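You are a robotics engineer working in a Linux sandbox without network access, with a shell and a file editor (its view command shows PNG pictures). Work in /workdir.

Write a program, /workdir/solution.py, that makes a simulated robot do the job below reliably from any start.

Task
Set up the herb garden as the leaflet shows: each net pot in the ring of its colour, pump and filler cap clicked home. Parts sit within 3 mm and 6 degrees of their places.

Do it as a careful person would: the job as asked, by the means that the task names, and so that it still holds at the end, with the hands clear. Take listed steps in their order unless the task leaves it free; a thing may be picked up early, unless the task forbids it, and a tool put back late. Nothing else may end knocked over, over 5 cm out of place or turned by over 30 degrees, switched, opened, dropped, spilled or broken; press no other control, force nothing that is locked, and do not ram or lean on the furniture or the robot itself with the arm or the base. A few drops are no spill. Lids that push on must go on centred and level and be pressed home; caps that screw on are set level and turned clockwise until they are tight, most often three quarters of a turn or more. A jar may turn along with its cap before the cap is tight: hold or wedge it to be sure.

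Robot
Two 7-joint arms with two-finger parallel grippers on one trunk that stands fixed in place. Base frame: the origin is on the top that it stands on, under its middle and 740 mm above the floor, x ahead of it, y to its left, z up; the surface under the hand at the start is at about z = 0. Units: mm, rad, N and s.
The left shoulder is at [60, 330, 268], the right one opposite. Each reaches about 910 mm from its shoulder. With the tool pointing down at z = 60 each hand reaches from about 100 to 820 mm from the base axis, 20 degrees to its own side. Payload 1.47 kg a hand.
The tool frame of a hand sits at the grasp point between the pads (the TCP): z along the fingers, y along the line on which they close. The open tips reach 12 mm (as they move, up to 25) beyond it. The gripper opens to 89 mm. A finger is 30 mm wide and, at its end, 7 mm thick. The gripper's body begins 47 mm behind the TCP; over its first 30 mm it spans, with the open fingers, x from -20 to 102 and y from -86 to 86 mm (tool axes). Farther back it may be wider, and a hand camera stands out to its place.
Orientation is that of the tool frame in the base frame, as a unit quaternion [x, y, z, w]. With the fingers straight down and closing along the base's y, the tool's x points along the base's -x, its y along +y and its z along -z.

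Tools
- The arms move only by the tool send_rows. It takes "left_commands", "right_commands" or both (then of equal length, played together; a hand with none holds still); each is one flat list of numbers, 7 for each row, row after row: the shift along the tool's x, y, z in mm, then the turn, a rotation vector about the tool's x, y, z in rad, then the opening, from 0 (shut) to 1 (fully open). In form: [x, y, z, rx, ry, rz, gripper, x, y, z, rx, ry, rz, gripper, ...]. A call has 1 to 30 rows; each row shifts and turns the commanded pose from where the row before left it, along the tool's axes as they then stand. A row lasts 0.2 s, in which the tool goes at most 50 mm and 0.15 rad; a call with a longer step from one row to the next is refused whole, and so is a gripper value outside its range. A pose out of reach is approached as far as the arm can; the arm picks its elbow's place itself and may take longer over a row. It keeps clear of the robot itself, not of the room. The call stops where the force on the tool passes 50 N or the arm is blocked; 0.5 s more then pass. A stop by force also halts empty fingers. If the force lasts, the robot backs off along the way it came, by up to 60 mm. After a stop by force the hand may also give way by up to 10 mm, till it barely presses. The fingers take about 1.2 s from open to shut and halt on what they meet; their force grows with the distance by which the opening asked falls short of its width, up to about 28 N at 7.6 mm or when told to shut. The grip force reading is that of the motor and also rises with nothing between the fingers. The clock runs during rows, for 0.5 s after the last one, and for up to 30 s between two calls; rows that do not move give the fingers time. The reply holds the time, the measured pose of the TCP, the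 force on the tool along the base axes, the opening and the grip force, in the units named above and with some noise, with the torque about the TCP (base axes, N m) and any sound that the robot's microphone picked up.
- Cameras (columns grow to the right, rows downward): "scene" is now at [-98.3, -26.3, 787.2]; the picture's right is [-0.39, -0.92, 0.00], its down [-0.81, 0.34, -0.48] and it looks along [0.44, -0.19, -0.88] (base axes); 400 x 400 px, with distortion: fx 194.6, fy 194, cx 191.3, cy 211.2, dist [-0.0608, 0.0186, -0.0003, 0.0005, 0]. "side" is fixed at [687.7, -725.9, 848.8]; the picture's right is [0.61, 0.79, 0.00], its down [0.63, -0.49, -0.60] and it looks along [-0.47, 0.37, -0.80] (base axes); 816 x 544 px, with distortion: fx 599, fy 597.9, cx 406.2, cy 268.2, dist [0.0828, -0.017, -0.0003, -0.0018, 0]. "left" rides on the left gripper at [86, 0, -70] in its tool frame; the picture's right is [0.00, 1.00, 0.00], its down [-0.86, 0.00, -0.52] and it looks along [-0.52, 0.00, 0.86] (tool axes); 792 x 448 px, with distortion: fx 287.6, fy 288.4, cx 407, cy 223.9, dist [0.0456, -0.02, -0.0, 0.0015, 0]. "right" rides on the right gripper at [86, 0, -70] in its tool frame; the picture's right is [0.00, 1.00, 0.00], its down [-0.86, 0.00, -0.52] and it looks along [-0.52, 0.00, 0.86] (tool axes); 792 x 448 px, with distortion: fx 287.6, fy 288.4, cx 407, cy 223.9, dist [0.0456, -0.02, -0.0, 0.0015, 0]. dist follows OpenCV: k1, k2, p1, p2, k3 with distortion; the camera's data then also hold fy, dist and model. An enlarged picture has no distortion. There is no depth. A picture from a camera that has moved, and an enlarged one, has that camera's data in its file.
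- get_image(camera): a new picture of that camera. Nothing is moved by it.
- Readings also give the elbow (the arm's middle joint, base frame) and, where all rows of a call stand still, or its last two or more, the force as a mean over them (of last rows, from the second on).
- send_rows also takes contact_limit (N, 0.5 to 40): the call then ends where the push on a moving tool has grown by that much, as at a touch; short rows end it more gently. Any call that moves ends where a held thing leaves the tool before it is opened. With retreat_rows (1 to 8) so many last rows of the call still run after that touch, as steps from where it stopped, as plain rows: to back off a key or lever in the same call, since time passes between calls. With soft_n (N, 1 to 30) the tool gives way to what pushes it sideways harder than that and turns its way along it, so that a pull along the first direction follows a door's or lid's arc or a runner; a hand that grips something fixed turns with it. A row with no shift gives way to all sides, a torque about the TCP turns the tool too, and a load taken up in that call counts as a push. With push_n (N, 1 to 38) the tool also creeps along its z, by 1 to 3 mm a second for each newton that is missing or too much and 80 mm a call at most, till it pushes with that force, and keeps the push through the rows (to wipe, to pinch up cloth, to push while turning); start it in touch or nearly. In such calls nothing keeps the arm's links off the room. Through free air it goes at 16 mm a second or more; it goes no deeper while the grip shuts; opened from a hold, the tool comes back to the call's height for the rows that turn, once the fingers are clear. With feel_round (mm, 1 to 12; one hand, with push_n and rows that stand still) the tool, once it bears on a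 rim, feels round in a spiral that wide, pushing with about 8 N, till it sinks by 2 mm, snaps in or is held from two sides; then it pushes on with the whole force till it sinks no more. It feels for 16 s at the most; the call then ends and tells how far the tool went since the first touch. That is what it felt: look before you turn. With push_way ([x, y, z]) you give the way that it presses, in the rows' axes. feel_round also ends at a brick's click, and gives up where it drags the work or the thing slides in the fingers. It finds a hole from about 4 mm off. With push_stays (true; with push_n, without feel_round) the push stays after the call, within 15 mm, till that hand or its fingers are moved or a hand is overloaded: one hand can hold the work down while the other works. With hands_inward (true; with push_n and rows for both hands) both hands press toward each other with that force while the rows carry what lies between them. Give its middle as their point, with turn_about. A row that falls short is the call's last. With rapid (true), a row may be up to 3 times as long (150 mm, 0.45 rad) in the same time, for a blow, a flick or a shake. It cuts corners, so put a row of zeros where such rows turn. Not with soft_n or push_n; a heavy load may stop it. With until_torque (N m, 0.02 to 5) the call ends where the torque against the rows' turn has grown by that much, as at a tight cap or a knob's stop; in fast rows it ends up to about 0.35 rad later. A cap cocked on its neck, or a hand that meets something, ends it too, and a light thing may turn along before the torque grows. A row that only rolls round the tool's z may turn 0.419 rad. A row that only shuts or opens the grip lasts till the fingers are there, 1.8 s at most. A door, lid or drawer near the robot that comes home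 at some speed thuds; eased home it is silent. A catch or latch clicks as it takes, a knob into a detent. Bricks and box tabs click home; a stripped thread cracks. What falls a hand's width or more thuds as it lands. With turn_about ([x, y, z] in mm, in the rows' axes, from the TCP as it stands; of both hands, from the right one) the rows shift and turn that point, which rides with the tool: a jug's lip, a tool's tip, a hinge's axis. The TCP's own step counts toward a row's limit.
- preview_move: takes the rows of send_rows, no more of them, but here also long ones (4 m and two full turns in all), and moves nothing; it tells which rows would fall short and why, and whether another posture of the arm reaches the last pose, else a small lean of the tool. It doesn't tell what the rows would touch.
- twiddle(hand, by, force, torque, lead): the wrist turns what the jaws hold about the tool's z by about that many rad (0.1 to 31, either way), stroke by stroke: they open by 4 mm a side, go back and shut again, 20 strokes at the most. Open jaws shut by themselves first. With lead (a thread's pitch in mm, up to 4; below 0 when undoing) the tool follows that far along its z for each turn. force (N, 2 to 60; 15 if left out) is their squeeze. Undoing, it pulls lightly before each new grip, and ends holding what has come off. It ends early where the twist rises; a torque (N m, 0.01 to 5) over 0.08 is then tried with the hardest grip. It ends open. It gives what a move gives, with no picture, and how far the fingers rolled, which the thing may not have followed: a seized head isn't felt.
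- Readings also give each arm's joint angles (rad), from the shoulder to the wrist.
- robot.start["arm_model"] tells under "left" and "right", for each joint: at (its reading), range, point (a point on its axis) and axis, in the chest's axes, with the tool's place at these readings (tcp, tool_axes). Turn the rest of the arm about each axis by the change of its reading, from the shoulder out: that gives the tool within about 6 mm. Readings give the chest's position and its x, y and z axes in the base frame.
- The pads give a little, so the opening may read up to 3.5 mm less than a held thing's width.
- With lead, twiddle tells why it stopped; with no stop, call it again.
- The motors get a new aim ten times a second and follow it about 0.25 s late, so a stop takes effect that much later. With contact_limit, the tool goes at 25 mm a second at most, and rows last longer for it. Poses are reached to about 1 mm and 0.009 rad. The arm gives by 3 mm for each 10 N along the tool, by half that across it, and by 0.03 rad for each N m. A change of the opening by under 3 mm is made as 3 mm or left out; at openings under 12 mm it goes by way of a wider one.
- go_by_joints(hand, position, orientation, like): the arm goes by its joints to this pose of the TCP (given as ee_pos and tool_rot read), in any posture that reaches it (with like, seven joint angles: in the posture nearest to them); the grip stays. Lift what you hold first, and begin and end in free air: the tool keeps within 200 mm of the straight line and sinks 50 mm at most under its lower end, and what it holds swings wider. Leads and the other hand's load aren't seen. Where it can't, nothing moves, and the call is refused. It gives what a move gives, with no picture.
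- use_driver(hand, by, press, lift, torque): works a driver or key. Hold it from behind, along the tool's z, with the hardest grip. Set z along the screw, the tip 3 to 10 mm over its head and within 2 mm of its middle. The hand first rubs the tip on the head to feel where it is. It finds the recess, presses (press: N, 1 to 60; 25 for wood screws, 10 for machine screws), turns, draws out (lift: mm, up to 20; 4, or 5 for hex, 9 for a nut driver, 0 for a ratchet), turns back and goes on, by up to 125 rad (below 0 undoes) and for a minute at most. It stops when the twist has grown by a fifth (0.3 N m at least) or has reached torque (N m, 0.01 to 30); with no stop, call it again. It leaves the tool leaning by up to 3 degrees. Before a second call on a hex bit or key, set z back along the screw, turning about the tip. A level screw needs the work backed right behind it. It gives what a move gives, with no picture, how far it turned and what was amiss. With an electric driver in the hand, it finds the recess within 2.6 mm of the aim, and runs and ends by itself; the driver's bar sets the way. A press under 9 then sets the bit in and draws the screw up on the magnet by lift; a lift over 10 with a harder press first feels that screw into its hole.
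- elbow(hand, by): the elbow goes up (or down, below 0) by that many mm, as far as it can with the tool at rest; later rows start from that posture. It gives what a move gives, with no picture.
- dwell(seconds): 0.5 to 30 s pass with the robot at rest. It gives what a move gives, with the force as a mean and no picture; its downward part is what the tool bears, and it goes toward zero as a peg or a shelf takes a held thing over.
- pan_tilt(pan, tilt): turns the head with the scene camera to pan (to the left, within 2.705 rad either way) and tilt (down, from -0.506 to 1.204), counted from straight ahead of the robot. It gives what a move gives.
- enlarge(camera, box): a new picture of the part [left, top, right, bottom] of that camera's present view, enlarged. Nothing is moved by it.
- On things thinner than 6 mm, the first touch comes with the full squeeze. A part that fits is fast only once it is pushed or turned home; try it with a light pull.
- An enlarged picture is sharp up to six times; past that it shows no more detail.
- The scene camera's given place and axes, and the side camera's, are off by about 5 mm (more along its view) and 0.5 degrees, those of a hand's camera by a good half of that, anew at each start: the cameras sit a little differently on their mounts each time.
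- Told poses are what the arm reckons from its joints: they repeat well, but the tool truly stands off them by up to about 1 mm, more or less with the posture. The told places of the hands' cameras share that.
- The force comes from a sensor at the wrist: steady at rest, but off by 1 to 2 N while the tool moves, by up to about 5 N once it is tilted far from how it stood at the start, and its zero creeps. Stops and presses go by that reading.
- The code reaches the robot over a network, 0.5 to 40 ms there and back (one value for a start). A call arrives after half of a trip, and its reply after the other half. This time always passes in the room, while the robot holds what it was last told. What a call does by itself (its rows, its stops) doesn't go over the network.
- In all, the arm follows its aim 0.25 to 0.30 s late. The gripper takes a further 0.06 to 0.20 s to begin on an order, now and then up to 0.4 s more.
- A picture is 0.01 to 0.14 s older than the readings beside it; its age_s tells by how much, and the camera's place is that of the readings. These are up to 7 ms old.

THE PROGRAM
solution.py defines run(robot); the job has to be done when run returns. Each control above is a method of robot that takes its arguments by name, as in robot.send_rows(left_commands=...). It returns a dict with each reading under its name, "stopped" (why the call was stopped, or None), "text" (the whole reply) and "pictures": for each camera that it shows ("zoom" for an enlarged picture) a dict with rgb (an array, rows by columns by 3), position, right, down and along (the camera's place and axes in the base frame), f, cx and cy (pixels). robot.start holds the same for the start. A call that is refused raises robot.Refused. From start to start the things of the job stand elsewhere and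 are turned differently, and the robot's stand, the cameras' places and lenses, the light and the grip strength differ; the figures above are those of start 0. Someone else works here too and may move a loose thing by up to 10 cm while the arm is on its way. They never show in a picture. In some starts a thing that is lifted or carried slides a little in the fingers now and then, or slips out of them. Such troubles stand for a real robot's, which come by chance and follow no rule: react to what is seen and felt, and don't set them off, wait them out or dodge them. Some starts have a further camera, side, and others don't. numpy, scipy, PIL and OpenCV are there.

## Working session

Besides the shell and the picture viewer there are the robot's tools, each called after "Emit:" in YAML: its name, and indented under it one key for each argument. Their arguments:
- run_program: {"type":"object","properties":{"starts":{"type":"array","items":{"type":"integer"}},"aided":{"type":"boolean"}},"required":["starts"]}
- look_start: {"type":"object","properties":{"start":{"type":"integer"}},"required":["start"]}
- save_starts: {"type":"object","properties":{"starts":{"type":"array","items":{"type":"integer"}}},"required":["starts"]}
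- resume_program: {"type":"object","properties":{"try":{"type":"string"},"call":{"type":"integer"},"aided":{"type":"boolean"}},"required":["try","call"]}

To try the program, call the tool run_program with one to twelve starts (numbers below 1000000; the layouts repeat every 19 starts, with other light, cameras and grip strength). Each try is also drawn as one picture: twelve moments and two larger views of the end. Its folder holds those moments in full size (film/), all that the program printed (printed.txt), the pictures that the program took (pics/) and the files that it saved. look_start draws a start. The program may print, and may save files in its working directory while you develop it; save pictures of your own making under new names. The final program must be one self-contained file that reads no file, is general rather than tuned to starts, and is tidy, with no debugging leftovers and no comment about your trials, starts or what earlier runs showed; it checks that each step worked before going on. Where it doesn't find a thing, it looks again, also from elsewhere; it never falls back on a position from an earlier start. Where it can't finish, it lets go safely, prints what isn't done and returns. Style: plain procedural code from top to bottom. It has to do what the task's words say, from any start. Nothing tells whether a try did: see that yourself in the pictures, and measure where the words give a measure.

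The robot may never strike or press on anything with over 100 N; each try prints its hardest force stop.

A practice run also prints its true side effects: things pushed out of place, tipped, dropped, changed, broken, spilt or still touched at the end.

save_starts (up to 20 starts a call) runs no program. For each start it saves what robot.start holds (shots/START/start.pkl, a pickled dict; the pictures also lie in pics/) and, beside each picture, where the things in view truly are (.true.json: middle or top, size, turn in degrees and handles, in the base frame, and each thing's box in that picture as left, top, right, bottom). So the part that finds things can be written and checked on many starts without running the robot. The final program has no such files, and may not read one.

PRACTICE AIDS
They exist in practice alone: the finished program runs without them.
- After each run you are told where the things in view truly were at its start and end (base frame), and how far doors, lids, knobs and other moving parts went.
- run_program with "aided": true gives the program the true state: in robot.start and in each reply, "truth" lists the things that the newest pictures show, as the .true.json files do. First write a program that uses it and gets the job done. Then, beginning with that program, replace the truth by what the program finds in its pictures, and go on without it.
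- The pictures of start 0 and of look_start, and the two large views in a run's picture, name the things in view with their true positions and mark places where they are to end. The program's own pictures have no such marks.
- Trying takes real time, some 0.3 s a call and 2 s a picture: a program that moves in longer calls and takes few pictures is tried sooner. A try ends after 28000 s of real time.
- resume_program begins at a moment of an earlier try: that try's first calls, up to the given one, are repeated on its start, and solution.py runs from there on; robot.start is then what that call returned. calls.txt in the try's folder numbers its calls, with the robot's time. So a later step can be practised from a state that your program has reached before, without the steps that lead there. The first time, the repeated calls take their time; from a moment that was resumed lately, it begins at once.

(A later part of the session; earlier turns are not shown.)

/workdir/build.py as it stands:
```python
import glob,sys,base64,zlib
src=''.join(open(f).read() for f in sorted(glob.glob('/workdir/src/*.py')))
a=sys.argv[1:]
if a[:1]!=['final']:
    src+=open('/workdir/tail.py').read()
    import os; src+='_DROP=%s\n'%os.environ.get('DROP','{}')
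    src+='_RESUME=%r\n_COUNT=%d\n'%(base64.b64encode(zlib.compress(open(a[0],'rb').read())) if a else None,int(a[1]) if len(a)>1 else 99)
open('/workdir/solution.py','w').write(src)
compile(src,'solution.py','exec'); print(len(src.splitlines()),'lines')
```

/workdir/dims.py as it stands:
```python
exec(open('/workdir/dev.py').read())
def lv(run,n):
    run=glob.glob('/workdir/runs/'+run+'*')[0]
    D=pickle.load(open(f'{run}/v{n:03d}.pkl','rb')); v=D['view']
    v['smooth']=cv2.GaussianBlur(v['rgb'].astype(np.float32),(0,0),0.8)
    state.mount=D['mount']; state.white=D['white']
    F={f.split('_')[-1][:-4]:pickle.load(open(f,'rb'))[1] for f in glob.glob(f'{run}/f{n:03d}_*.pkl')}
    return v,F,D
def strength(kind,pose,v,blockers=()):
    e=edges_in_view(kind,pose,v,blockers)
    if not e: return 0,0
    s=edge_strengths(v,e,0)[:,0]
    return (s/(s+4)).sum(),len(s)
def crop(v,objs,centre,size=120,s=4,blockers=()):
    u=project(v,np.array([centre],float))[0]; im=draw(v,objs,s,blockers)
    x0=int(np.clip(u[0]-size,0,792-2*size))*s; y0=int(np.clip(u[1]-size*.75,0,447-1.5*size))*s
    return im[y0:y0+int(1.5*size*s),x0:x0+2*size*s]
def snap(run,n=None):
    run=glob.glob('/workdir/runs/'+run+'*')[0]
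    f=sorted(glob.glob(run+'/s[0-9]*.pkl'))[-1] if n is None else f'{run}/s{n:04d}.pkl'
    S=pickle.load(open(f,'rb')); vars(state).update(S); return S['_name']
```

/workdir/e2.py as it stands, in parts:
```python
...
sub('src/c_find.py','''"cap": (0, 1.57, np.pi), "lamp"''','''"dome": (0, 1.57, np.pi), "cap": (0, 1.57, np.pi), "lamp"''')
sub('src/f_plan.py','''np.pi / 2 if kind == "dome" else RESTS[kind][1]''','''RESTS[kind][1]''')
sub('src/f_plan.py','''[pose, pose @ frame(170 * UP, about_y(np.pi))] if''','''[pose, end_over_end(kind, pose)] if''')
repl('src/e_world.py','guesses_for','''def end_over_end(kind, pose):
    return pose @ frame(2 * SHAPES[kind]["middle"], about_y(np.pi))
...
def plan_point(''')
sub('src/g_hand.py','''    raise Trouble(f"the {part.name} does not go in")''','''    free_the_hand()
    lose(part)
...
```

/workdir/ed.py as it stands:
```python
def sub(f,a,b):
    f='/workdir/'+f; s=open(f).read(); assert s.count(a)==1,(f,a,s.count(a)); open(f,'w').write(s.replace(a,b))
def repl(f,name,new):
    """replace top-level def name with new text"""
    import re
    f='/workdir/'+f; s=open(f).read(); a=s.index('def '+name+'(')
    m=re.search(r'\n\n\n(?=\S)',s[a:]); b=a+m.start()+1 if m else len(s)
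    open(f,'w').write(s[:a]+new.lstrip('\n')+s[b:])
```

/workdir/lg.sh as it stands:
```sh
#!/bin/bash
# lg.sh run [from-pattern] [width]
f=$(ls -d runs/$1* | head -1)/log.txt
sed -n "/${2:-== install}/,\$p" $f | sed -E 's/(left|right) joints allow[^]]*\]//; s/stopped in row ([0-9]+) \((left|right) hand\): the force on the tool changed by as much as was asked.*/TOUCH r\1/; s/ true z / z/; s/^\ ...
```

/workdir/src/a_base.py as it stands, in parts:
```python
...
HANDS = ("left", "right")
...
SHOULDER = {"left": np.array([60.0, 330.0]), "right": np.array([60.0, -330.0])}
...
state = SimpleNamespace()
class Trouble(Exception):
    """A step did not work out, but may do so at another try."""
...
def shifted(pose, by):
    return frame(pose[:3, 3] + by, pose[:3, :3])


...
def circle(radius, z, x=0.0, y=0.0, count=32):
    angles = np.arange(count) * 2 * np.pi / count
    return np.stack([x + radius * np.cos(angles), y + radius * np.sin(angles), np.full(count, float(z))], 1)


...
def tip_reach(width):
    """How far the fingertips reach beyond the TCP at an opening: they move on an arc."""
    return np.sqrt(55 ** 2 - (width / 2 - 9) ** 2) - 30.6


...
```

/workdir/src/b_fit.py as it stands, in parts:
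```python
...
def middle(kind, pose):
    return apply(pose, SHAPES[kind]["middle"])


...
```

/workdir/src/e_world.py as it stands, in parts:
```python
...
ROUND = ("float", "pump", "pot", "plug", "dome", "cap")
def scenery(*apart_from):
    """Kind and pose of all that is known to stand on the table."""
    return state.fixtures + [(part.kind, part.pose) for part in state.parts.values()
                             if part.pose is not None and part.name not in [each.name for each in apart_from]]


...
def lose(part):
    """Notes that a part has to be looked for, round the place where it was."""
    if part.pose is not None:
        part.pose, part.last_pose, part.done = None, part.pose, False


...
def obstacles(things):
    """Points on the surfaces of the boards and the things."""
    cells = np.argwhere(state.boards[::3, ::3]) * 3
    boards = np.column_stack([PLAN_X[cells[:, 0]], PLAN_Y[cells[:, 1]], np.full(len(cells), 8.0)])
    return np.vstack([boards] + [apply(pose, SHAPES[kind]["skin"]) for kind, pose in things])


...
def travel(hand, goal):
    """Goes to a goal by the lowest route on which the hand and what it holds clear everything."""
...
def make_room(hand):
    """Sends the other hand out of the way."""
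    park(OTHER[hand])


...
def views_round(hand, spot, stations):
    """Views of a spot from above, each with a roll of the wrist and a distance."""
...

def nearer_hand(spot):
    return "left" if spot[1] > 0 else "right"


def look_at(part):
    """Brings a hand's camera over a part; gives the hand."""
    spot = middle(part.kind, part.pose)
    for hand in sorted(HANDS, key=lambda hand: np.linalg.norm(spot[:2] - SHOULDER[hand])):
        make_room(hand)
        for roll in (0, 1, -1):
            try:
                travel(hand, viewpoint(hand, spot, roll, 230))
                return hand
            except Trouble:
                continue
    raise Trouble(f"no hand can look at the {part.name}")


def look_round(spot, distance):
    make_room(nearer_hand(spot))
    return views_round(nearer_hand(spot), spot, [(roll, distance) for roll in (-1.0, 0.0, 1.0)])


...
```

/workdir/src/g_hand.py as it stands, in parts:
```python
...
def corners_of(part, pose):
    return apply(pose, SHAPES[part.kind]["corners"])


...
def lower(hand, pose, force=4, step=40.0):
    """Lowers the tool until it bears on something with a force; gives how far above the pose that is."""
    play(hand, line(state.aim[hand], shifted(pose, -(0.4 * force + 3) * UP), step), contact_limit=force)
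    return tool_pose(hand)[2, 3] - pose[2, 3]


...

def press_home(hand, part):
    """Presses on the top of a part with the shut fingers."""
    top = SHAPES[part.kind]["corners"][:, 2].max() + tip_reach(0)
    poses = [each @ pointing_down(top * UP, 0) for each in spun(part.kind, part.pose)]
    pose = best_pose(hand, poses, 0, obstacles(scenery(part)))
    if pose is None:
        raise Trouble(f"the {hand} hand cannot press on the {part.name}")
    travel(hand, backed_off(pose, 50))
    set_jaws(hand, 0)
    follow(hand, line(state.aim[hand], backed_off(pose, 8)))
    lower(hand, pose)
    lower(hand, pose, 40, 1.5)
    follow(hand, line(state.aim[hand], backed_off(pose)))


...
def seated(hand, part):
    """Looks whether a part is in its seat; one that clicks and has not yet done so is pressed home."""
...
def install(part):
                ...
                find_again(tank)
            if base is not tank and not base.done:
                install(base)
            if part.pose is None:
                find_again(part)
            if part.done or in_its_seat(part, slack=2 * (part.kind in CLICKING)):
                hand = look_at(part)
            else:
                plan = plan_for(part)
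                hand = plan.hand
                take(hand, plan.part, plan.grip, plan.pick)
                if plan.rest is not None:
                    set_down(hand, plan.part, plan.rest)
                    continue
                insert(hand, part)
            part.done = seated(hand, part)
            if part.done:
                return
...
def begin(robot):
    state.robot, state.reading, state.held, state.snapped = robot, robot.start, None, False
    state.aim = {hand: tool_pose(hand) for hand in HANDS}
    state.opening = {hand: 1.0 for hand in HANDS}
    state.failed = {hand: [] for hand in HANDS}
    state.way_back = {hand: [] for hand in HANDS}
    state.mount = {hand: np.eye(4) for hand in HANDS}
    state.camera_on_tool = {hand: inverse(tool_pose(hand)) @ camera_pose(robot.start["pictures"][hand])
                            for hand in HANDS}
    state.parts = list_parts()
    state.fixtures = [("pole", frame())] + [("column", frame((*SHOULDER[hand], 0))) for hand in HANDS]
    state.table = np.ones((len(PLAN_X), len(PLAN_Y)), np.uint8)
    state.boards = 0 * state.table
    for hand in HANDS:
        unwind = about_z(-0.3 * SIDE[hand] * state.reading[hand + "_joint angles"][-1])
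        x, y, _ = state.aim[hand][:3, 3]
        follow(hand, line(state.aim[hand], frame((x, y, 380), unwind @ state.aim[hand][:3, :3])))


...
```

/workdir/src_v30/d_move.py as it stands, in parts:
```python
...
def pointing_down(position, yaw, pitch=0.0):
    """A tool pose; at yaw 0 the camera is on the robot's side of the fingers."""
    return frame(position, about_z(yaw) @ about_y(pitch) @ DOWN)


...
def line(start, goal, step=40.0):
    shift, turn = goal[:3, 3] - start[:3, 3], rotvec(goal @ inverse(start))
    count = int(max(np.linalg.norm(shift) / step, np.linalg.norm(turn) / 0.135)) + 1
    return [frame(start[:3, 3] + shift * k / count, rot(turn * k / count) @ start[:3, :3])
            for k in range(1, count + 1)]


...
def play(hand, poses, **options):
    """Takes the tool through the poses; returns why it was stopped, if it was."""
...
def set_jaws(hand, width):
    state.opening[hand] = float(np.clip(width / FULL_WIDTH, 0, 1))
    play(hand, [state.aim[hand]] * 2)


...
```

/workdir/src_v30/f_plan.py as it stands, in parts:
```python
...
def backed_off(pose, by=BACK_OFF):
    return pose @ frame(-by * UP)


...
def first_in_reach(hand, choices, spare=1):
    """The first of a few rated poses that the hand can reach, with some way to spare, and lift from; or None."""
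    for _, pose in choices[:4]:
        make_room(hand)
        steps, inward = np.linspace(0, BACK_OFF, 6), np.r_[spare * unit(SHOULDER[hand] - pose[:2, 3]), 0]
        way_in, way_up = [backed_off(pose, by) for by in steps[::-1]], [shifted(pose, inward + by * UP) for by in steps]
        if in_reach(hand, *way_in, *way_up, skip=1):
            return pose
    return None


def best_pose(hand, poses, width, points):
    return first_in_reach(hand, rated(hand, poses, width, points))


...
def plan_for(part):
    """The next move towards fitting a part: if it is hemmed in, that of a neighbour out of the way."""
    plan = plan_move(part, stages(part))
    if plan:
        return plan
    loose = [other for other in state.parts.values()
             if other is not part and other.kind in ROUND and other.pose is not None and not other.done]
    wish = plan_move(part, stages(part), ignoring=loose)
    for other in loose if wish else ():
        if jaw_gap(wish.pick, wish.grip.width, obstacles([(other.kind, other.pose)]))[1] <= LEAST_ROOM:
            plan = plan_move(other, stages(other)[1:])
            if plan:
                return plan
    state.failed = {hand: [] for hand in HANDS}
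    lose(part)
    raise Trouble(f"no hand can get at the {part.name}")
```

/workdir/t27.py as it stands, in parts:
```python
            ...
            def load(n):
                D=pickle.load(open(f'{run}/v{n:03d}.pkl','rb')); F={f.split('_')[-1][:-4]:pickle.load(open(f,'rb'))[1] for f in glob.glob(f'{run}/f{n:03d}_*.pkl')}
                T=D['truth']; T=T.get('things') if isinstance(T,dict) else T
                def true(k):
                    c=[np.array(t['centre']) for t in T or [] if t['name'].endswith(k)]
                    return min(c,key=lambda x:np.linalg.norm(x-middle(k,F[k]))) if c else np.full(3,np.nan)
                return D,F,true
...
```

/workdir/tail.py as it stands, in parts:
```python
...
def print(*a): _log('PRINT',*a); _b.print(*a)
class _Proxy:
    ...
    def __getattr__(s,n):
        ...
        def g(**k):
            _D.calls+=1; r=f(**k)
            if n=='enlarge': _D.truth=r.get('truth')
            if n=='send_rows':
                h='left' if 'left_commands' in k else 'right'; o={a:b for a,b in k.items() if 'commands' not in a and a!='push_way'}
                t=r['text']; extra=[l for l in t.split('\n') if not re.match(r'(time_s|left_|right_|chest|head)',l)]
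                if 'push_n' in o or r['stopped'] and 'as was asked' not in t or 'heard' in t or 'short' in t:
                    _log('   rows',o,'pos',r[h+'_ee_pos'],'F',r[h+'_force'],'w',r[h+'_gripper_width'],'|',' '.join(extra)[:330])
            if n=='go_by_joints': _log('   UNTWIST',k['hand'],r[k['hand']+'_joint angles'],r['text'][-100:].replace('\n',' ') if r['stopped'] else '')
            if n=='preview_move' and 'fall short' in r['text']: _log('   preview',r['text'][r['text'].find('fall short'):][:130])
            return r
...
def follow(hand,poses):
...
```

```bash
cd /workdir; for r in 8 3 17; do echo "#### $r"; ./lg.sh 035_start$r | grep -E "INJECT|PRINT|search|NONE|== install|heard: (thud|pop)" | awk '/== install/{h=$0;next} /INJECT/{if(h)print h;h=""; p=1} p{print}' | cut -c1-150 | grep -v "the .* was dropped" | head -75; done
```

```text
#### 8
93 == install float
106 INJECT fraction 0.1
108 INJECT float [494.7, -443.7, 171.1]
118 search float [493.6, -481.7, 8.0] yaw 0.0 lean 0.0 3.0s
127 search float [493.7, -481.6, 8.0] yaw 120.0 lean 0.0 3.0s
148 == install pump
158 INJECT fraction 0.3
160 INJECT pump [451.1, -317.7, 87.1]
170 search pump [491.5, -268.6, 16.1] yaw 25.3 lean 90.2 4.8s
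179 search pump [491.6, -268.7, 16.1] yaw 29.9 lean 90.3 3.3s
250 == install deck
261 INJECT fraction 0.97
262 rows {} pos [333.3, -179.0, 194.2] F [-0.1, 0.0, 0.1] w 25.7 |  heard: thud
263 INJECT deck [333.1, -179.7, 194.1]
273 search deck [363.3, -182.8, 64.8] yaw -0.0 lean 0.0 19.7s
282 search deck [363.1, -182.7, 64.7] yaw -0.1 lean 0.0 19.0s
329 == install green pot
341 INJECT fraction 0.22
343 INJECT green pot [330.6, -461.5, 143.4]
353 search green pot [282.7, -518.3, 9.4] yaw -0.0 lean 6.0 4.3s
362 search green pot [282.7, -518.3, 9.3] yaw 160.3 lean 5.7 4.0s
402 == install yellow pot
413 INJECT fraction 0.96
415 INJECT yellow pot [326.9, -207.8, 158.4]
425 search yellow pot [338.8, -261.6, 55.4] yaw -180.0 lean 48.4 5.9s
434 search yellow pot [338.8, -261.5, 55.6] yaw -180.0 lean 48.5 5.9s
531 == install plug 2
543 INJECT fraction 0.22
545 INJECT plug 2 [405.4, -378.9, 155.0]
555 search plug 2 [394.7, -452.3, 8.0] yaw 20.0 lean 0.0 3.3s
564 search plug 2 [395.2, -452.5, 8.0] yaw 120.0 lean 0.0 2.7s
604 == install plug 4
615 INJECT fraction 0.31
617 INJECT plug 4 [393.1, -393.8, 143.9]
627 search plug 4 [404.8, -479.0, 8.0] yaw 0.0 lean 0.0 3.2s
636 search plug 4 [405.2, -478.8, 8.0] yaw -0.0 lean 0.0 2.8s
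736 == install cap
747 INJECT fraction 0.23
748 rows {} pos [388.9, -469.1, 168.9] F [0.2, 0.4, 0.1] w 38.3 |  heard: thud
749 rows {} pos [388.9, -469.2, 168.8] F [0.3, 0.3, -0.2] w 14.3 |  heard: thud
749 INJECT cap [388.9, -469.2, 168.8]
759 search cap None 0.2s
799 search cap None 0.8s
839 search cap None 1.3s
839 PRINT HOPELESS the cap is not to be seen
839 == install post
850 INJECT fraction 0.48
852 INJECT post [410.5, -93.6, 242.3]
862 search post [417.9, -45.2, 0.5] yaw -27.8 lean 0.0 7.9s
871 search post [417.9, -45.0, 0.6] yaw -28.8 lean 0.0 5.4s
918 PRINT the lamp cannot be put in from this grip
905 == install lamp
939 INJECT fraction 0.81
940 rows {} pos [371.6, -108.2, 241.0] F [0.4, 0.1, 0.8] w 38.3 |  heard: thud
941 INJECT lamp [371.5, -108.7, 241.1]
953 search lamp [550.4, -35.2, 17.6] yaw -1.8 lean 5.8 7.9s
962 search lamp None 2.8s
962 search lamp [550.4, -35.2, 17.6] yaw -1.8 lean 5.8 6.6s
971 search lamp None 2.9s
971 search lamp [550.4, -35.2, 17.6] yaw -1.8 lean 5.8 7.3s
980 search lamp None 2.8s
1020 search lamp [549.3, -35.3, 28.1] yaw -1.9 lean 7.7 15.7s
1029 search lamp [633.9, -86.6, 136.3] yaw -1.5 lean 9.1 2.9s
1029 plan lamp [633.9, -86.6, 136.3] yaw -1.5 lean 9.1 -> NONE 0.2s
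1029 plan lamp [633.9, -86.6, 136.3] yaw -1.5 lean 9.1 -> NONE 0.2s
1029 PRINT no hand can get at the lamp
1050 search lamp [603.2, -144.7, 72.3] yaw -10.2 lean 22.6 2.4s
1059 search lamp None 0.4s
1059 search lamp [603.2, -144.7, 72.3] yaw -10.2 lean 22.6 2.6s
1068 search lamp None 0.4s
1068 search lamp [603.2, -144.7, 72.3] yaw -10.2 lean 22.6 2.6s
1077 search lamp None 0.4s
1117 search lamp [439.4, -31.8, 18.2] yaw 178.1 lean 4.9 12.9s
1126 search lamp None 3.9s
1126 search lamp [439.5, -31.7, 18.8] yaw 178.2 lean 5.4 14.1s
#### 3
93 == install float
129 INJECT fraction 0.37
130 rows {} pos [353.9, 100.6, 170.1] F [-0.1, -0.2, 0.0] w 20.0 |  heard: thud
131 INJECT float [354.1, 100.4, 170.2]
141 search float [436.9, 31.5, 9.6] yaw -0.2 lean 52.8 3.2s
150 search float [437.0, 31.5, 9.6] yaw 0.1 lean 53.5 3.2s
221 == install pump
232 INJECT fraction 0.93
234 INJECT pump [510.4, -179.6, 80.9]
244 search pump [645.8, -355.5, 16.1] yaw 22.7 lean 90.1 2.8s
253 search pump [645.4, -355.2, 16.0] yaw 26.2 lean 90.0 3.6s
300 == install deck
311 INJECT fraction 0.83
312 rows {} pos [283.9, 176.0, 285.1] F [-0.4, 0.3, -0.7] w 25.5 |  the left upper arm leant on something, up to 4 N heard: thud
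313 INJECT deck [283.9, 176.0, 285.1]
323 search deck None 18.9s
361 search deck None 23.0s
401 search deck None 27.6s
401 PRINT the deck is not to be seen
403 PRINT Not done: deck, post, yellow pot, orange pot, green pot, purple pot, plug 1, plug 2, plug 3, plug 4, cap, lamp, dome 1, dome 2, dome 3, dome
#### 17
93 == install float
104 INJECT fraction 0.62
105 rows {} pos [262.4, 224.2, 169.1] F [0.0, 0.2, 0.0] w 20.0 |  heard: thud
106 INJECT float [262.3, 224.2, 169.1]
116 search float [296.5, 158.6, 8.0] yaw -0.0 lean 0.0 3.6s
125 search float [296.2, 159.0, 8.0] yaw -0.0 lean 0.0 3.4s
145 == install pump
156 INJECT fraction 0.28
158 INJECT pump [519.0, 159.3, 283.5]
168 search pump [347.5, 329.6, 16.0] yaw -42.7 lean 89.4 4.6s
177 search pump [347.7, 329.1, 16.0] yaw 48.5 lean 90.1 3.7s
223 == install deck
234 INJECT fraction 0.82
235 rows {} pos [283.0, 168.5, 256.8] F [0.0, 0.4, -0.1] w 25.6 |  heard: thud
236 INJECT deck [283.0, 168.5, 256.8]
246 search deck [323.3, 182.3, 64.3] yaw 0.1 lean 0.0 20.1s
255 search deck [323.3, 182.5, 64.7] yaw 0.1 lean 0.0 20.3s
277 == install green pot
294 INJECT fraction 0.21
295 rows {} pos [144.2, -98.1, 158.8] F [0.0, 0.2, -0.3] w 56.4 |  heard: thud
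296 INJECT green pot [144.3, -98.1, 158.9]
306 search green pot [118.8, -167.0, 0.0] yaw 0.0 lean 0.0 5.4s
315 search green pot [118.9, -166.8, 0.0] yaw -120.0 lean 0.0 5.1s
375 == install yellow pot
387 INJECT fraction 0.32
388 rows {} pos [286.9, -210.6, 164.4] F [0.4, 0.4, -0.1] w 56.4 |  heard: thud
389 INJECT yellow pot [287.8, -210.2, 164.4]
399 search yellow pot [213.3, -210.9, 22.6] yaw 140.1 lean 79.4 4.8s
408 search yellow pot [213.9, -210.3, 22.5] yaw 140.1 lean 79.3 4.6s
508 == install plug 2
520 INJECT fraction 0.82
521 rows {} pos [311.4, 142.5, 161.5] F [0.7, -0.3, -0.4] w 42.0 |  heard: thud
522 INJECT plug 2 [311.5, 142.4, 161.5]
532 search plug 2 [339.1, 86.9, 10.1] yaw 104.4 lean 83.3 5.1s
541 search plug 2 [339.2, 87.2, 10.1] yaw 100.0 lean 83.2 4.7s
541 plan plug 2 [339.2, 87.2, 10.1] yaw 100.0 lean 83.2 -> NONE 4.0s
541 plan plug 2 [339.2, 87.2, 10.1] yaw 100.0 lean 83.2 -> NONE 4.1s
541 PRINT no hand can get at the plug 2
550 search plug 2 [338.9, 86.9, 10.1] yaw 99.9 lean 83.1 5.0s
559 search plug 2 [339.3, 87.0, 10.1] yaw 99.9 lean 83.2 4.7s
559 plan plug 2 [339.3, 87.0, 10.1] yaw 99.9 lean 83.2 -> NONE 4.1s
559 plan plug 2 [339.3, 87.0, 10.1] yaw 99.9 lean 83.2 -> NONE 3.8s
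559 PRINT no hand can get at the plug 2
568 search plug 2 [339.0, 86.8, 10.1] yaw 100.0 lean 83.5 4.6s
577 search plug 2 [339.2, 86.8, 10.1] yaw 100.0 lean 83.3 4.3s
577 plan plug 2 [339.2, 86.8, 10.1] yaw 100.0 lean 83.3 -> NONE 3.7s
577 plan plug 2 [339.2, 86.8, 10.1] yaw 100.0 lean 83.3 -> NONE 3.5s
577 PRINT no hand can get at the plug 2
586 search plug 2 [339.1, 86.6, 10.1] yaw 100.0 lean 83.5 4.7s
595 search plug 2 [339.3, 87.1, 10.1] yaw 99.9 lean 83.1 4.3s
595 plan plug 2 [339.3, 87.1, 10.1] yaw 99.9 lean 83.1 -> NONE 3.7s
595 plan plug 2 [339.3, 87.1, 10.1] yaw 99.9 lean 83.1 -> NONE 3.5s
595 PRINT no hand can get at the plug 2
604 search plug 2 [338.9, 86.9, 10.1] yaw 100.0 lean 83.3 4.9s
613 search plug 2 [339.2, 87.1, 10.1] yaw 99.9 lean 82.8 4.7s
613 plan plug 2 [339.2, 87.1, 10.1] yaw 99.9 lean 82.8 -> NONE 4.1s
613 plan plug 2 [339.2, 87.1, 10.1] yaw 99.9 lean 82.8 -> NONE 3.9s
613 PRINT no hand can get at the plug 2
622 search plug 2 [339.0, 86.8, 10.1] yaw 100.0 lean 83.3 4.6s
631 search plug 2 [338.9, 87.1, 10.1] yaw 99.8 lean 82.5 4.2s
631 plan plug 2 [338.9, 87.1, 10.1] yaw 99.8 lean 82.5 -> NONE 3.6s
631 plan plug 2 [338.9, 87.1, 10.1] yaw 99.8 lean 82.5 -> NONE 3.4s
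631 PRINT no hand can get at the plug 2
640 search plug 2 [339.0, 86.9, 10.1] yaw 100.0 lean 83.3 4.5s
649 search plug 2 [339.3, 86.9, 10.1] yaw 99.9 lean 83.1 4.1s
649 plan plug 2 [339.3, 86.9, 10.1] yaw 99.9 lean 83.1 -> NONE 3.7s
649 plan plug 2 [339.3, 86.9, 10.1] yaw 99.9 lean 83.1 -> NONE 3.4s
649 PRINT no hand can get at the plug 2
658 search plug 2 [339.0, 86.9, 10.1] yaw 100.0 lean 83.4 4.3s
667 search plug 2 [339.2, 87.0, 10.1] yaw 99.9 lean 83.2 4.1s
667 plan plug 2 [339.2, 87.0, 10.1] yaw 99.9 lean 83.2 -> NONE 3.6s
667 plan plug 2 [339.2, 87.0, 10.1] yaw 99.9 lean 83.2 -> NONE 3.4s
667 PRINT no hand can get at the plug 2
676 search plug 2 [338.9, 86.9, 10.1] yaw 100.0 lean 83.4 4.4s
685 search plug 2 [338.9, 87.3, 10.1] yaw 99.8 lean 82.7 4.2s
```

```bash
cd /workdir; grep -h "leant" runs/0[23]*/log.txt | cut -c1-220 | head; echo; grep -c "leant" runs/0[23]*/calls.txt | grep -v ":0"; echo; grep "left the tool" runs/0[12]*/log.txt runs/030*/log.txt | sed 's/runs.//; s/.log.txt//' | cut -c1-110 | head -50; grep -h "slipped out" runs/0[123]*/printed.txt | sort | uniq -c
```

```text
[312 435s]    rows {} pos [283.9, 176.0, 285.1] F [-0.4, 0.3, -0.7] w 25.5 | left joints allow a turn about the tool's z of: [6.283, -0.524] the left upper arm leant on something, up to 4 N heard: thud


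017_start1:[146 189s]    rows {} pos [568.9, -188.2, 250.6] F [-0.5, -0.3, -0.1] w 22.0 | right joints allow a
017_start1:[146 191s]   !! travel the right hand did not arrive (stopped in row 7 (right hand): the held thing
017_start1:[146 191s] PRINT the right hand did not arrive (stopped in row 7 (right hand): the held thing left 
017_start1:[507 639s]    rows {} pos [407.7, 201.4, 242.0] F [0.5, -0.2, -0.1] w 6.5 | left joints allow a tur
017_start1:[507 640s]   !! travel the left hand did not arrive (stopped in row 4 (left hand): the held thing l
017_start1:[507 640s] PRINT the left hand did not arrive (stopped in row 4 (left hand): the held thing left th
018_start1:[127 160s]    rows {} pos [513.9, -162.2, 108.9] F [-1.0, 0.4, 0.0] w 22.0 | right joints allow a t
021_start4:[130 165s]    rows {} pos [265.0, -80.2, 107.2] F [-0.3, -0.4, -0.1] w 0.0 | right joints allow a t
022_start4:[384 496s]    rows {} pos [437.6, -372.9, 156.0] F [-0.1, -1.1, -0.2] w 23.8 | right joints allow a
022_start7:[239 321s]    rows {} pos [182.8, -693.5, 89.1] F [0.3, 0.0, 0.2] w 38.0 | right joints allow a tur
023_start7:[358 482s]    rows {} pos [379.5, -267.4, 157.5] F [0.5, 0.2, 0.5] w 23.6 | right joints allow a tu
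024_start10:[242 295s]    rows {} pos [227.2, 118.3, 73.3] F [0.1, 0.2, -0.2] w 22.0 | left joints allow a tur
024_start10:[378 467s]    rows {} pos [515.8, -219.2, 88.8] F [-0.6, 0.4, 0.7] w 38.0 | right joints allow a t
024_start15:[571 746s]    rows {} pos [479.7, 275.7, 107.1] F [-0.2, -0.2, 0.0] w 14.4 | left joints allow a t
024_start16:[238 313s]    rows {} pos [521.0, -341.4, 84.8] F [-0.4, -0.5, 0.3] w 38.0 | right joints allow a 
024_start16:[695 909s]    rows {} pos [365.2, 436.8, 109.0] F [-0.4, 0.6, -0.2] w 14.8 | left joints allow a t
      1     raise Trouble(f"the {state.held.part.name} has slipped out")
      1 <run_path>.Trouble: the deck has slipped out
      1 the green pot has slipped out
      2 the lamp has slipped out
      1 the plug 2 has slipped out
      1 the plug 4 has slipped out
      2 the pump has slipped out
      1 the purple pot has slipped out
      1 the yellow pot has slipped out
```

```bash
cd /workdir; python - <<'E'
import glob,cv2,numpy as np
for r in ('8','3','17'): print(sorted(glob.glob(f'runs/035_start{r}/film/*'))[-4:])
ims=[cv2.imread(f'runs/035_start{r}/film.png')[600:] for r in ('8','3','17')]
cv2.imwrite('pics/a.png',np.vstack(ims))
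E
```

```text
['runs/035_start8/film/08_914s.png', 'runs/035_start8/film/09_1130s.png', 'runs/035_start8/film/10_1322s.png', 'runs/035_start8/film/11_1602s.png']
['runs/035_start3/film/08_313s.png', 'runs/035_start3/film/09_402s.png', 'runs/035_start3/film/10_499s.png', 'runs/035_start3/film/11_587s.png']
['runs/035_start17/film/08_961s.png', 'runs/035_start17/film/09_1139s.png', 'runs/035_start17/film/10_1403s.png', 'runs/035_start17/film/11_1574s.png']
```

View /workdir/pics/a.png

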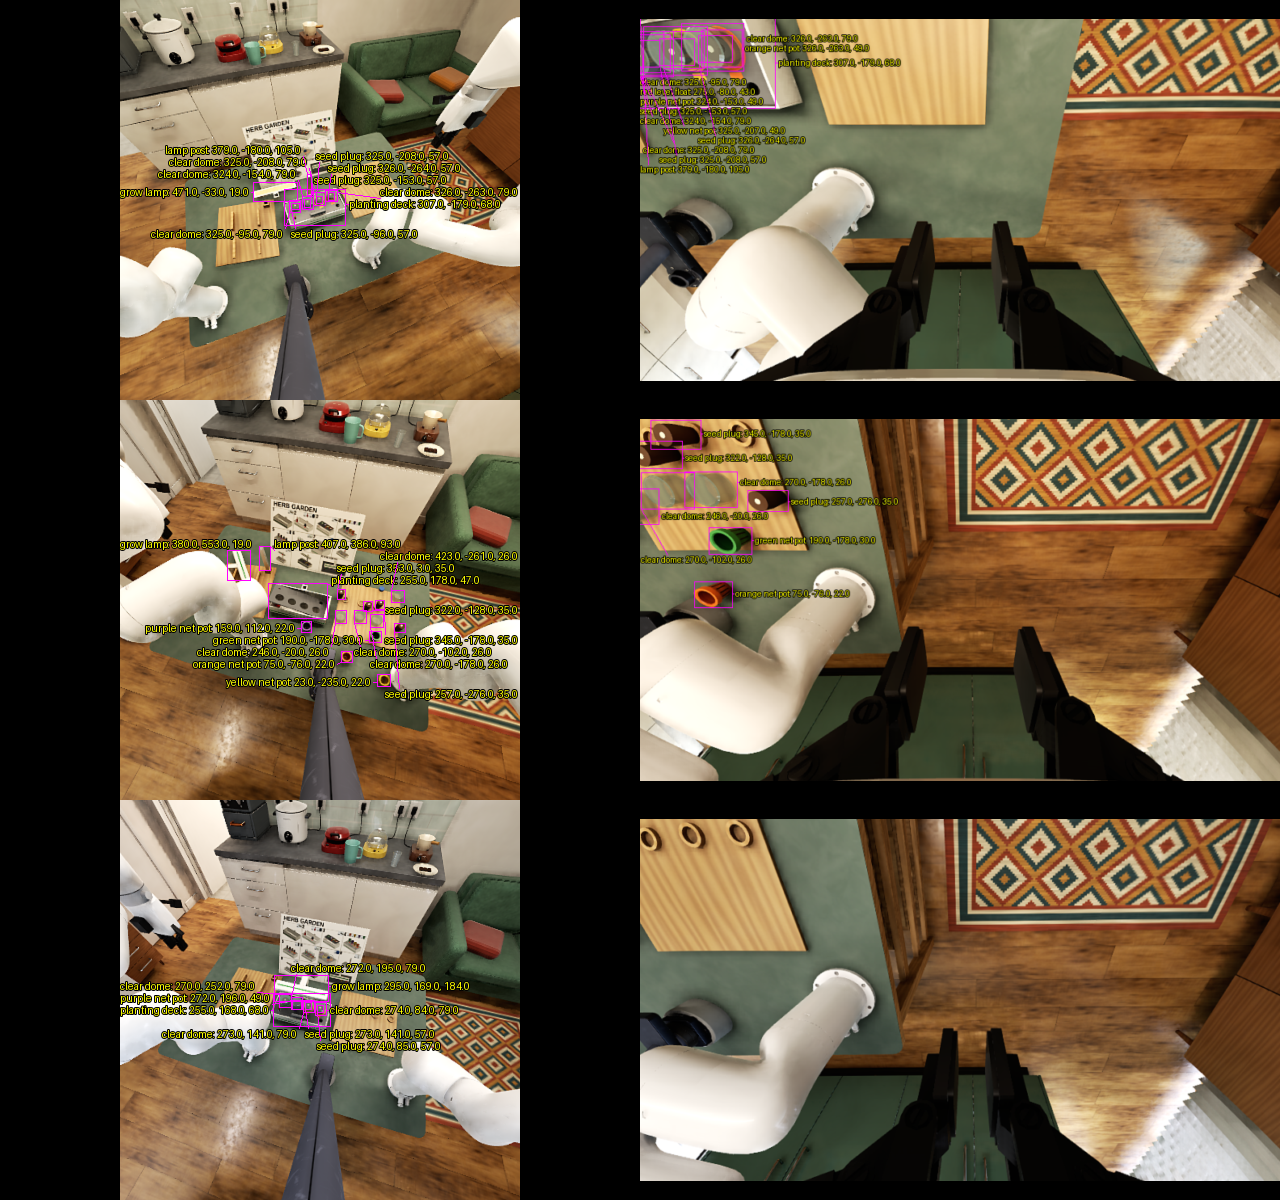

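```bash
cd /workdir; grep -E " plan (deck|lamp|post)" runs/02[34]*/log.txt runs/030*/log.txt | sed -E 's/runs.//; s/.log.txt:\[[0-9]+ [0-9]+s\]//; s/yaw.*->//; s/rest.*//' | awk '{print $1,$3,$7,$11,$13,$14,$16}' | sort -k2,2 -k1,1 | awk '{printf "%s | ", $0; if (NR%2==0) print ""}'; echo; ./lg.sh 035_start8 | grep -n -A12 "INJECT lamp" | cut -c1-160; python - <<'E'
exec(open('/workdir/dims.py').read())
import glob
print([ (f[-8:]) for f in sorted(glob.glob('/workdir/runs/035_start8/s0*.pkl'))][-3:], [ (f[-8:]) for f in sorted(glob.glob('/workdir/runs/035_start3/s0*.pkl'))], len(glob.glob('/workdir/runs/035_start3/v*.pkl')))
E
./lg.sh 035_start3 | grep -B8 -A3 "INJECT deck" | cut -c1-200; ./lg.sh 035_start8 | grep -B8 "INJECT lamp" | cut -c1-200
```

```text
023_start1 deck left -0.25 [197.77, 0.84, 0.58, | 023_start10 deck left 0.00 [212.54, 1.1, 0.34, | 
023_start11 deck left -0.25 [195.5, 0.79, 0.61, | 023_start11 deck left 0.25 [286.67, -0.79, -0.79, | 
023_start5 deck left -0.25 [169.78, 0.86, 0.75, | 023_start5 deck left 0.00 [167.04, 0.83, 0.77, | 
023_start6 deck right 0.00 [604.98, 1.32, 0.06, | 023_start7 deck right 0.00 [486.78, 1.21, 0.36, | 
023_start8 deck right 0.00 [509.11, 1.3, 0.12, | 023_start9 deck right 0.00 [520.94, 1.29, 0.07, | 
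024_start10 deck left 0.00 [212.52, 1.1, 0.34, | 024_start12 deck right 0.00 [501.86, 1.25, 0.23, | 
024_start13 deck right 0.00 [475.14, 1.3, 0.19, | 024_start14 deck left -0.25 [184.13, 0.72, 0.7, | 
024_start15 deck left -0.25 [190.84, -0.63, -0.98, | 024_start16 deck left -0.25 [145.69, 0.74, 0.9, | 
024_start17 deck left 0.00 [185.38, 0.88, 0.69, | 024_start18 deck left -0.25 [175.14, 0.66, 0.65, | 
024_start18 deck left 0.00 [332.71, -0.91, -0.65, | 024_start8 deck right 0.00 [509.01, 1.3, 0.12, | 
030_start17 deck left 0.00 [186.31, 0.89, 0.69, | 030_start3 deck left -0.25 [160.9, 0.93, 0.78, | 
030_start8 deck right 0.00 [509.54, 1.3, 0.12, | 023_start1 lamp left -0.45 [408.8, 0.37, -1.65, | 
023_start1 lamp left 0.00 [410.56, 0.39, 1.46, | 023_start1 lamp left 0.45 [408.0, 0.37, 1.49, | 
023_start11 lamp left 0.00 [400.18, 0.4, -0.01, | 023_start5 lamp left 0.00 [334.32, 0.4, -0.36, | 
023_start6 lamp right 0.00 [668.86, 0.93, 0.35, | 023_start7 lamp right 0.00 [585.26, 0.89, -0.89, | 
023_start8 lamp left 0.00 [467.94, -0.29, -0.3, | 023_start8 lamp left 0.00 [468.93, -0.3, -0.3, | 
023_start8 lamp left 0.00 [469.45, -0.29, -0.31, | 023_start8 lamp left 0.00 [470.35, -0.3, -0.3, | 
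023_start8 lamp left 0.00 [472.28, -0.3, -0.3, | 023_start8 lamp left 0.00 [473.69, -0.3, -0.29, | 
023_start8 lamp left 0.00 [476.44, -0.31, -0.28, | 023_start8 lamp left 0.25 [469.46, -0.31, -0.28, | 
023_start8 lamp right 0.00 [687.2, 0.84, -1.43, | 023_start9 lamp left 0.00 [412.2, -0.33, 0.69, | 
023_start9 lamp right 0.25 [650.08, 0.94, -0.58, | 024_start10 lamp left 0.00 [424.98, 0.54, -0.85, | 
024_start10 lamp left 0.00 [430.31, 0.56, -0.8, | 024_start12 lamp left 0.00 [410.51, -0.25, 0.43, | 
024_start13 lamp right 0.00 [548.39, 0.93, -1.02, | 024_start14 lamp left 0.00 [343.74, 0.25, -0.4, | 
024_start15 lamp left -0.25 [393.57, -0.15, 1.53, | 024_start15 lamp left 0.00 [423.57, -0.13, 0.99, | 
024_start16 lamp left 0.00 [323.84, 0.34, -0.27, | 024_start16 lamp left 0.00 [324.79, 0.34, -0.21, | 
024_start17 lamp left 0.00 [397.87, 0.41, -1.3, | 024_start18 lamp left 0.00 [377.2, 0.37, -0.37, | 
024_start8 lamp left 0.00 [468.82, -0.29, -0.31, | 024_start8 lamp left 0.00 [470.21, -0.29, -0.31, | 
030_start17 lamp left 0.00 [398.26, 0.42, -1.3, | 030_start3 lamp left -0.45 [389.25, 0.67, 1.57, | 
030_start8 lamp left 0.00 [467.89, -0.29, -0.31, | 030_start8 lamp left 0.00 [469.37, -0.29, -0.31, | 
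023_start1 post left 0.00 [352.52, 0.02, -0.17, | 023_start11 post left 0.00 [355.61, -0.02, -0.16, | 
023_start5 post left 0.00 [354.95, 0.09, -0.05, | 023_start6 post right 0.00 [575.36, 0.88, 0.5, | 
023_start7 post right 0.00 [542.91, 0.72, -0.69, | 023_start8 post right 0.00 [504.87, 0.78, 0.64, | 
023_start9 post right 0.00 [501.17, 0.78, 0.62, | 024_start10 post left 0.00 [325.38, 0.18, -0.31, | 
024_start12 post right 0.00 [524.02, 0.74, 0.74, | 024_start13 post right 0.00 [493.08, 0.75, 0.74, | 
024_start14 post left 0.00 [358.89, -0.06, -0.1, | 024_start15 post right 0.00 [589.31, 0.85, 0.66, | 
024_start16 post left 0.00 [353.66, 0.03, 0.04, | 024_start17 post left 0.00 [359.77, 0.13, -0.12, | 
024_start18 post left 0.00 [346.01, -0.17, -0.1, | 024_start8 post right 0.00 [504.98, 0.78, 0.64, | 
030_start17 post left 0.00 [360.11, 0.13, -0.12, | 030_start3 post left 0.00 [352.14, 0.16, -0.02, | 
030_start8 post right 0.00 [504.72, 0.78, 0.64, | 
394:941 INJECT lamp [371.5, -108.7, 241.1]
395-941 !! travel the lamp was dropped
396-941 PRINT the lamp was dropped
397-953 search lamp [550.4, -35.2, 17.6] yaw -1.8 lean 5.8 7.9s
398-962 search lamp None 2.8s
399-962 search lamp [550.4, -35.2, 17.6] yaw -1.8 lean 5.8 6.6s
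400-971 search lamp None 2.9s
401-971 search lamp [550.4, -35.2, 17.6] yaw -1.8 lean 5.8 7.3s
402-980 search lamp None 2.8s
403-993 joints left [442.0, -0.7, 380.0, 0.7] [-0.525, -0.646, 0.92, 1.983, 0.415, 1.293, 0.302]
404-1013 joints right [442.0, 0.7, 380.0, -0.7] [-0.824, -0.923, 0.97, 1.943, 0.71, 1.473, 0.075]
405-1020 search lamp [549.3, -35.3, 28.1] yaw -1.9 lean 7.7 15.7s
406-1022 joints right [548.6, 0.6, 181.0, -1.0] [-0.253, 0.485, 0.972, 1.773, -0.443, 1.122, 1.292]
['0899.pkl', '0902.pkl', '0905.pkl'] ['0093.pkl', '0221.pkl', '0294.pkl', '0300.pkl'] 85
300 v57 float e0.80 m1.78 [224.1, 271.0, 5.7] yaw -1.7 lean 0.2 | err [-1.0, 0.1, -2.3] z[8.0, 78.0] tilt 0
300 seated float True [-0.4  0.5 -0.1] lean 0.0
300 == install deck
302 plan deck [200.1, 459.3, 19.9] yaw 7.9 lean 0.0 -> left w 11.2 pitch -0.25 polar [160.84, 0.93, 58.71, 0.78, -0.18, 0.18] rest None 0.1s
305 v58 deck e0.85 m1.85 [200.5, 459.2, 20.6] yaw 7.8 lean 0.2 | err [-0.5, 0.1, -0.1] z[20.0, 43.0] tilt 0
308 jaws 1.2 -> 12.1 27.8
311 INJECT fraction 0.83
312 rows {} pos [283.9, 176.0, 285.1] F [-0.4, 0.3, -0.7] w 25.5 |  the left upper arm leant on something, up to 4 N heard: thud
313 INJECT deck [283.9, 176.0, 285.1]
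313 !! travel the deck was dropped
313 PRINT the deck was dropped
323 search deck None 18.9s
921 v181 in hand e0.61 d [ 0.   0.8 -0.3] [ 1. -8.  1.] | err [-0.1, -0.1, -0.3] z[14.0, 73.0] tilt 14
923 lower off [-0.1  -0.01  0.73] F [0.3, -0.2, -0.2] 
928 UNTWIST left [-0.688, -0.539, -0.222, 2.084, -0.115, 1.585, -0.876] 
930 plan lamp [523.0, 185.1, 41.2] yaw -34.5 lean 15.5 -> left w 24.6 pitch 0.00 polar [467.59, -0.29, 47.82, -0.31, -0.08, -0.26] rest None 0.6s
933 v182 lamp e0.71 m1.69 [523.5, 184.7, 40.8] yaw -34.3 lean 15.6 | err [0.6, -0.1, -0.0] z[-15.0, 43.0] tilt 14
936 jaws 14.6 -> 24.8 27.8
939 INJECT fraction 0.81
940 rows {} pos [371.6, -108.2, 241.0] F [0.4, 0.1, 0.8] w 38.3 |  heard: thud
941 INJECT lamp [371.5, -108.7, 241.1]
```

```bash
cd /workdir; python - <<'E'
from ed import sub,repl
f='src/f_plan.py'
sub(f,'''    """The next move towards fitting a part: if it is hemmed in, that of a neighbour out of the way."""''','''    """The next move towards fitting a part, or None; if it is hemmed in, that of a neighbour out of the way."""''')
sub(f,'''    state.failed = {hand: [] for hand in HANDS}
    lose(part)
    raise Trouble(f"no hand can get at the {part.name}")
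''','''    return None
''')
f='src/g_hand.py'
repl(f,'press_home','''def touch_top(part):
    """Sets the shut fingertips of a hand on the top of a part; gives the hand and its pose."""
    spot = np.r_[middle(part.kind, part.pose)[:2], corners_of(part, part.pose)[:, 2].max() + tip_reach(0)]
    poses = [pointing_down(spot, yaw) for yaw in np.radians(range(0, 360, 15))]
    for hand in nearest_hands(spot):
        pose = best_pose(hand, poses, 0, obstacles(scenery(part)))
        if pose is not None:
            travel(hand, backed_off(pose, 50))
            set_jaws(hand, 0)
            follow(hand, line(state.aim[hand], backed_off(pose, 8)))
            lower(hand, pose)
            return hand, pose
    raise Trouble(f"no hand can touch the {part.name}")


def press_home(part):
    hand, pose = touch_top(part)
    lower(hand, pose, 40, 1.5)
    follow(hand, line(state.aim[hand], backed_off(pose)))
    part.clicked = True
    return hand


def drag_out(part):
    """Draws a part, under the fingertips, away from what hems it in."""
    spot, points = middle(part.kind, part.pose), obstacles(scenery(part))
    beside = (points[points[:, 2] > corners_of(part, part.pose)[:, 2].min() + 3] - spot)[:, :2]
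    way = max(circle(50, 0), key=lambda way: sum(np.linalg.norm(beside - share * way[:2], axis=1).min()
                                                 for share in (0.2, 0.6, 1)))
    hand, _ = touch_top(part)
    rows = [state.aim[hand]] * 4 + line(state.aim[hand], shifted(state.aim[hand], way), 4)
    play(hand, rows, push_n=4)
    follow(hand, line(state.aim[hand], backed_off(state.aim[hand])))


def try_anew(part):
    """Where no grip is found, has the part looked for again; if that has been done, it is first dragged out."""
    state.failed = {hand: [] for hand in HANDS}
    if part.kind in ROUND and part.last_pose is not None and np.allclose(
            middle(part.kind, part.pose), middle(part.kind, part.last_pose), atol=8):
        drag_out(part)
    lose(part)
    raise Trouble(f"no hand could grip the {part.name} as it lay")
''')
sub(f,'''        press_home(hand, part)
        part.clicked = True
        return seated(hand, part)
''','''        return seated(press_home(part), part)
''')
sub(f,'''                plan = plan_for(part)
''','''                plan = plan_for(part) or try_anew(part)
''')
f='src/e_world.py'
repl(f,'nearer_hand','''def nearest_hands(spot):
    return HANDS if spot[1] > 0 else HANDS[::-1]
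''')
sub(f,'for hand in sorted(HANDS, key=lambda hand: np.linalg.norm(spot[:2] - SHOULDER[hand])):','for hand in nearest_hands(spot):')
sub(f,'''    make_room(nearer_hand(spot))
    return views_round(nearer_hand(spot), spot, [(roll, distance) for roll in (-1.0, 0.0, 1.0)])
''','''    hand = nearest_hands(spot)[0]
    make_room(hand)
    return views_round(hand, spot, [(roll, distance) for roll in (-1.0, 0.0, 1.0)])
''')
sub('tail.py',"or 'short' in t:","or 'short' in t or 'leant' in t:")
E
grep -n "nearer_hand" src/*.py *.py | head; ls runs/035_start17/s0*.pkl | tr '\n' ' '; ./lg.sh 035_start17 | grep -n "== install"
```

```text
solution.py:1118:def nearer_hand(spot):
solution.py:1137:    make_room(nearer_hand(spot))
solution.py:1138:    return views_round(nearer_hand(spot), spot, [(roll, distance) for roll in (-1.0, 0.0, 1.0)])
runs/035_start17/s0093.pkl runs/035_start17/s0145.pkl runs/035_start17/s0220.pkl runs/035_start17/s0223.pkl runs/035_start17/s0277.pkl runs/035_start17/s0335.pkl runs/035_start17/s0375.pkl runs/035_start17/s0449.pkl runs/035_start17/s0485.pkl runs/035_start17/s0508.pkl runs/035_start17/s0721.pkl runs/035_start17/s0741.pkl runs/035_start17/s0796.pkl runs/035_start17/s0820.pkl runs/035_start17/s0842.pkl runs/035_start17/s0862.pkl runs/035_start17/s0883.pkl runs/035_start17/s0987.pkl 1:93 == install float
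23:145 == install pump
55:220 == install float?
60:223 == install deck
82:277 == install green pot
110:335 == install purple pot
130:375 == install yellow pot
161:449 == install orange pot
179:485 == install plug 1
192:508 == install plug 2
263:721 == install plug 3
277:741 == install plug 4
299:796 == install dome 1
312:820 == install dome 2
325:842 == install dome 3
338:862 == install dome 4
351:883 == install cap
365:987 == install post
388:1043 == install dome 1?
394:1046 == install dome 2?
400:1049 == install dome 3?
406:1052 == install dome 4?
412:1055 == install lamp
```

```bash
cd /workdir; python - <<'E'
import pickle
S=pickle.load(open('runs/035_start17/s0721.pkl','rb')); S['_name']='plug 2'; print(S['parts']['plug 2'].last_pose.round(1), S['parts']['plug 2'].pose); pickle.dump(S,open('/tmp/s.pkl','wb'))
E
python build.py /tmp/s.pkl 1
```

```text
[[-0.000e+00 -1.000e+00 -1.000e-01  3.392e+02]
 [ 1.000e-01 -1.000e-01  1.000e+00  8.720e+01]
 [-1.000e+00  0.000e+00  1.000e-01  1.010e+01]
 [ 0.000e+00  0.000e+00  0.000e+00  1.000e+00]] None
1916 lines
```

Emit:
resume_program:
  try: "035_start17"
  call: 721
  aided: true

```text
start 17: the program ran to its end; ended at 1691 s after 313 calls; force stops 0; side effects: none; picture: runs/036_start17/film.png
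truly, at the start (base frame, mm): red level float middle [303.0, -41.0, 43.0], turned 89.0 degrees; planting deck middle [221.0, 475.0, 32.0], turned -90.0 degrees; green net pot middle [119.0, -167.0, 22.0], turned -12.0 degrees; seed plug middle [345.0, -26.0, 35.0], turned -90.0 degrees; clear dome middle [280.0, -100.0, 26.0], turned -16.0 degrees; purple net pot middle [150.0, 243.0, 22.0], turned -102.0 degrees; seed plug middle [371.0, -94.0, 35.0], turned 163.0 degrees; clear dome middle [438.0, -205.0, 26.0], turned 0.0 degrees; yellow net pot middle [163.0, -244.0, 30.0], turned 38.0 degrees; seed plug middle [361.0, -149.0, 35.0], turned 19.0 degrees; clear dome middle [280.0, -189.0, 26.0], turned -1.0 degrees; orange net pot middle [123.0, -84.0, 17.0], turned -118.0 degrees; seed plug middle [404.0, -276.0, 35.0], turned 19.0 degrees; clear dome middle [270.0, -254.0, 26.0], turned -90.0 degrees; lamp post middle [417.0, 376.0, 93.0], turned -90.0 degrees; grow lamp middle [414.0, 503.0, 27.0], turned -141.0 degrees
truly, at the end (base frame, mm): red level float middle [224.0, 268.0, 43.0], turned -150.0 degrees; planting deck middle [257.0, 169.0, 68.0], turned -90.0 degrees; green net pot middle [274.0, 253.0, 49.0], turned -53.0 degrees; seed plug middle [345.0, -26.0, 35.0], turned -90.0 degrees; clear dome middle [280.0, -100.0, 26.0], turned -16.0 degrees; purple net pot middle [275.0, 197.0, 49.0], turned -163.0 degrees; seed plug middle [346.0, 114.0, 13.0], turned -174.0 degrees; clear dome middle [438.0, -205.0, 26.0], turned 0.0 degrees; yellow net pot middle [275.0, 141.0, 49.0], turned 78.0 degrees; seed plug middle [274.0, 253.0, 57.0], turned 82.0 degrees; clear dome middle [280.0, -189.0, 26.0], turned -1.0 degrees; orange net pot middle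 [275.0, 84.0, 49.0], turned -170.0 degrees; seed plug middle [404.0, -276.0, 35.0], turned 19.0 degrees; clear dome middle [270.0, -254.0, 26.0], turned -90.0 degrees; lamp post middle [417.0, 376.0, 93.0], turned -90.0 degrees; grow lamp middle [414.0, 503.0, 27.0], turned -141.0 degrees
no hand could grip the plug 2 as it lay
no hand could grip the plug 2 as it lay
no hand could grip the plug 2 as it lay
no hand could grip the plug 2 as it lay
no hand could grip the plug 2 as it lay
no hand could grip the plug 2 as it lay
no hand could grip the plug 2 as it lay
no hand could grip the plug 2 as it lay
no hand could grip the plug 2 as it lay
no hand could grip the plug 2 as it lay
no hand could grip the plug 2 as it lay
no hand could grip the plug 2 as it lay
 g
    try: r=f(*a,**k)
           ~^^^^^^^^
  File "solution.py", line 1735, in install
    raise Hopeless(f"the {part.name} could not be fitted")
<run_path>.Hopeless: the plug 2 could not be fitted
```

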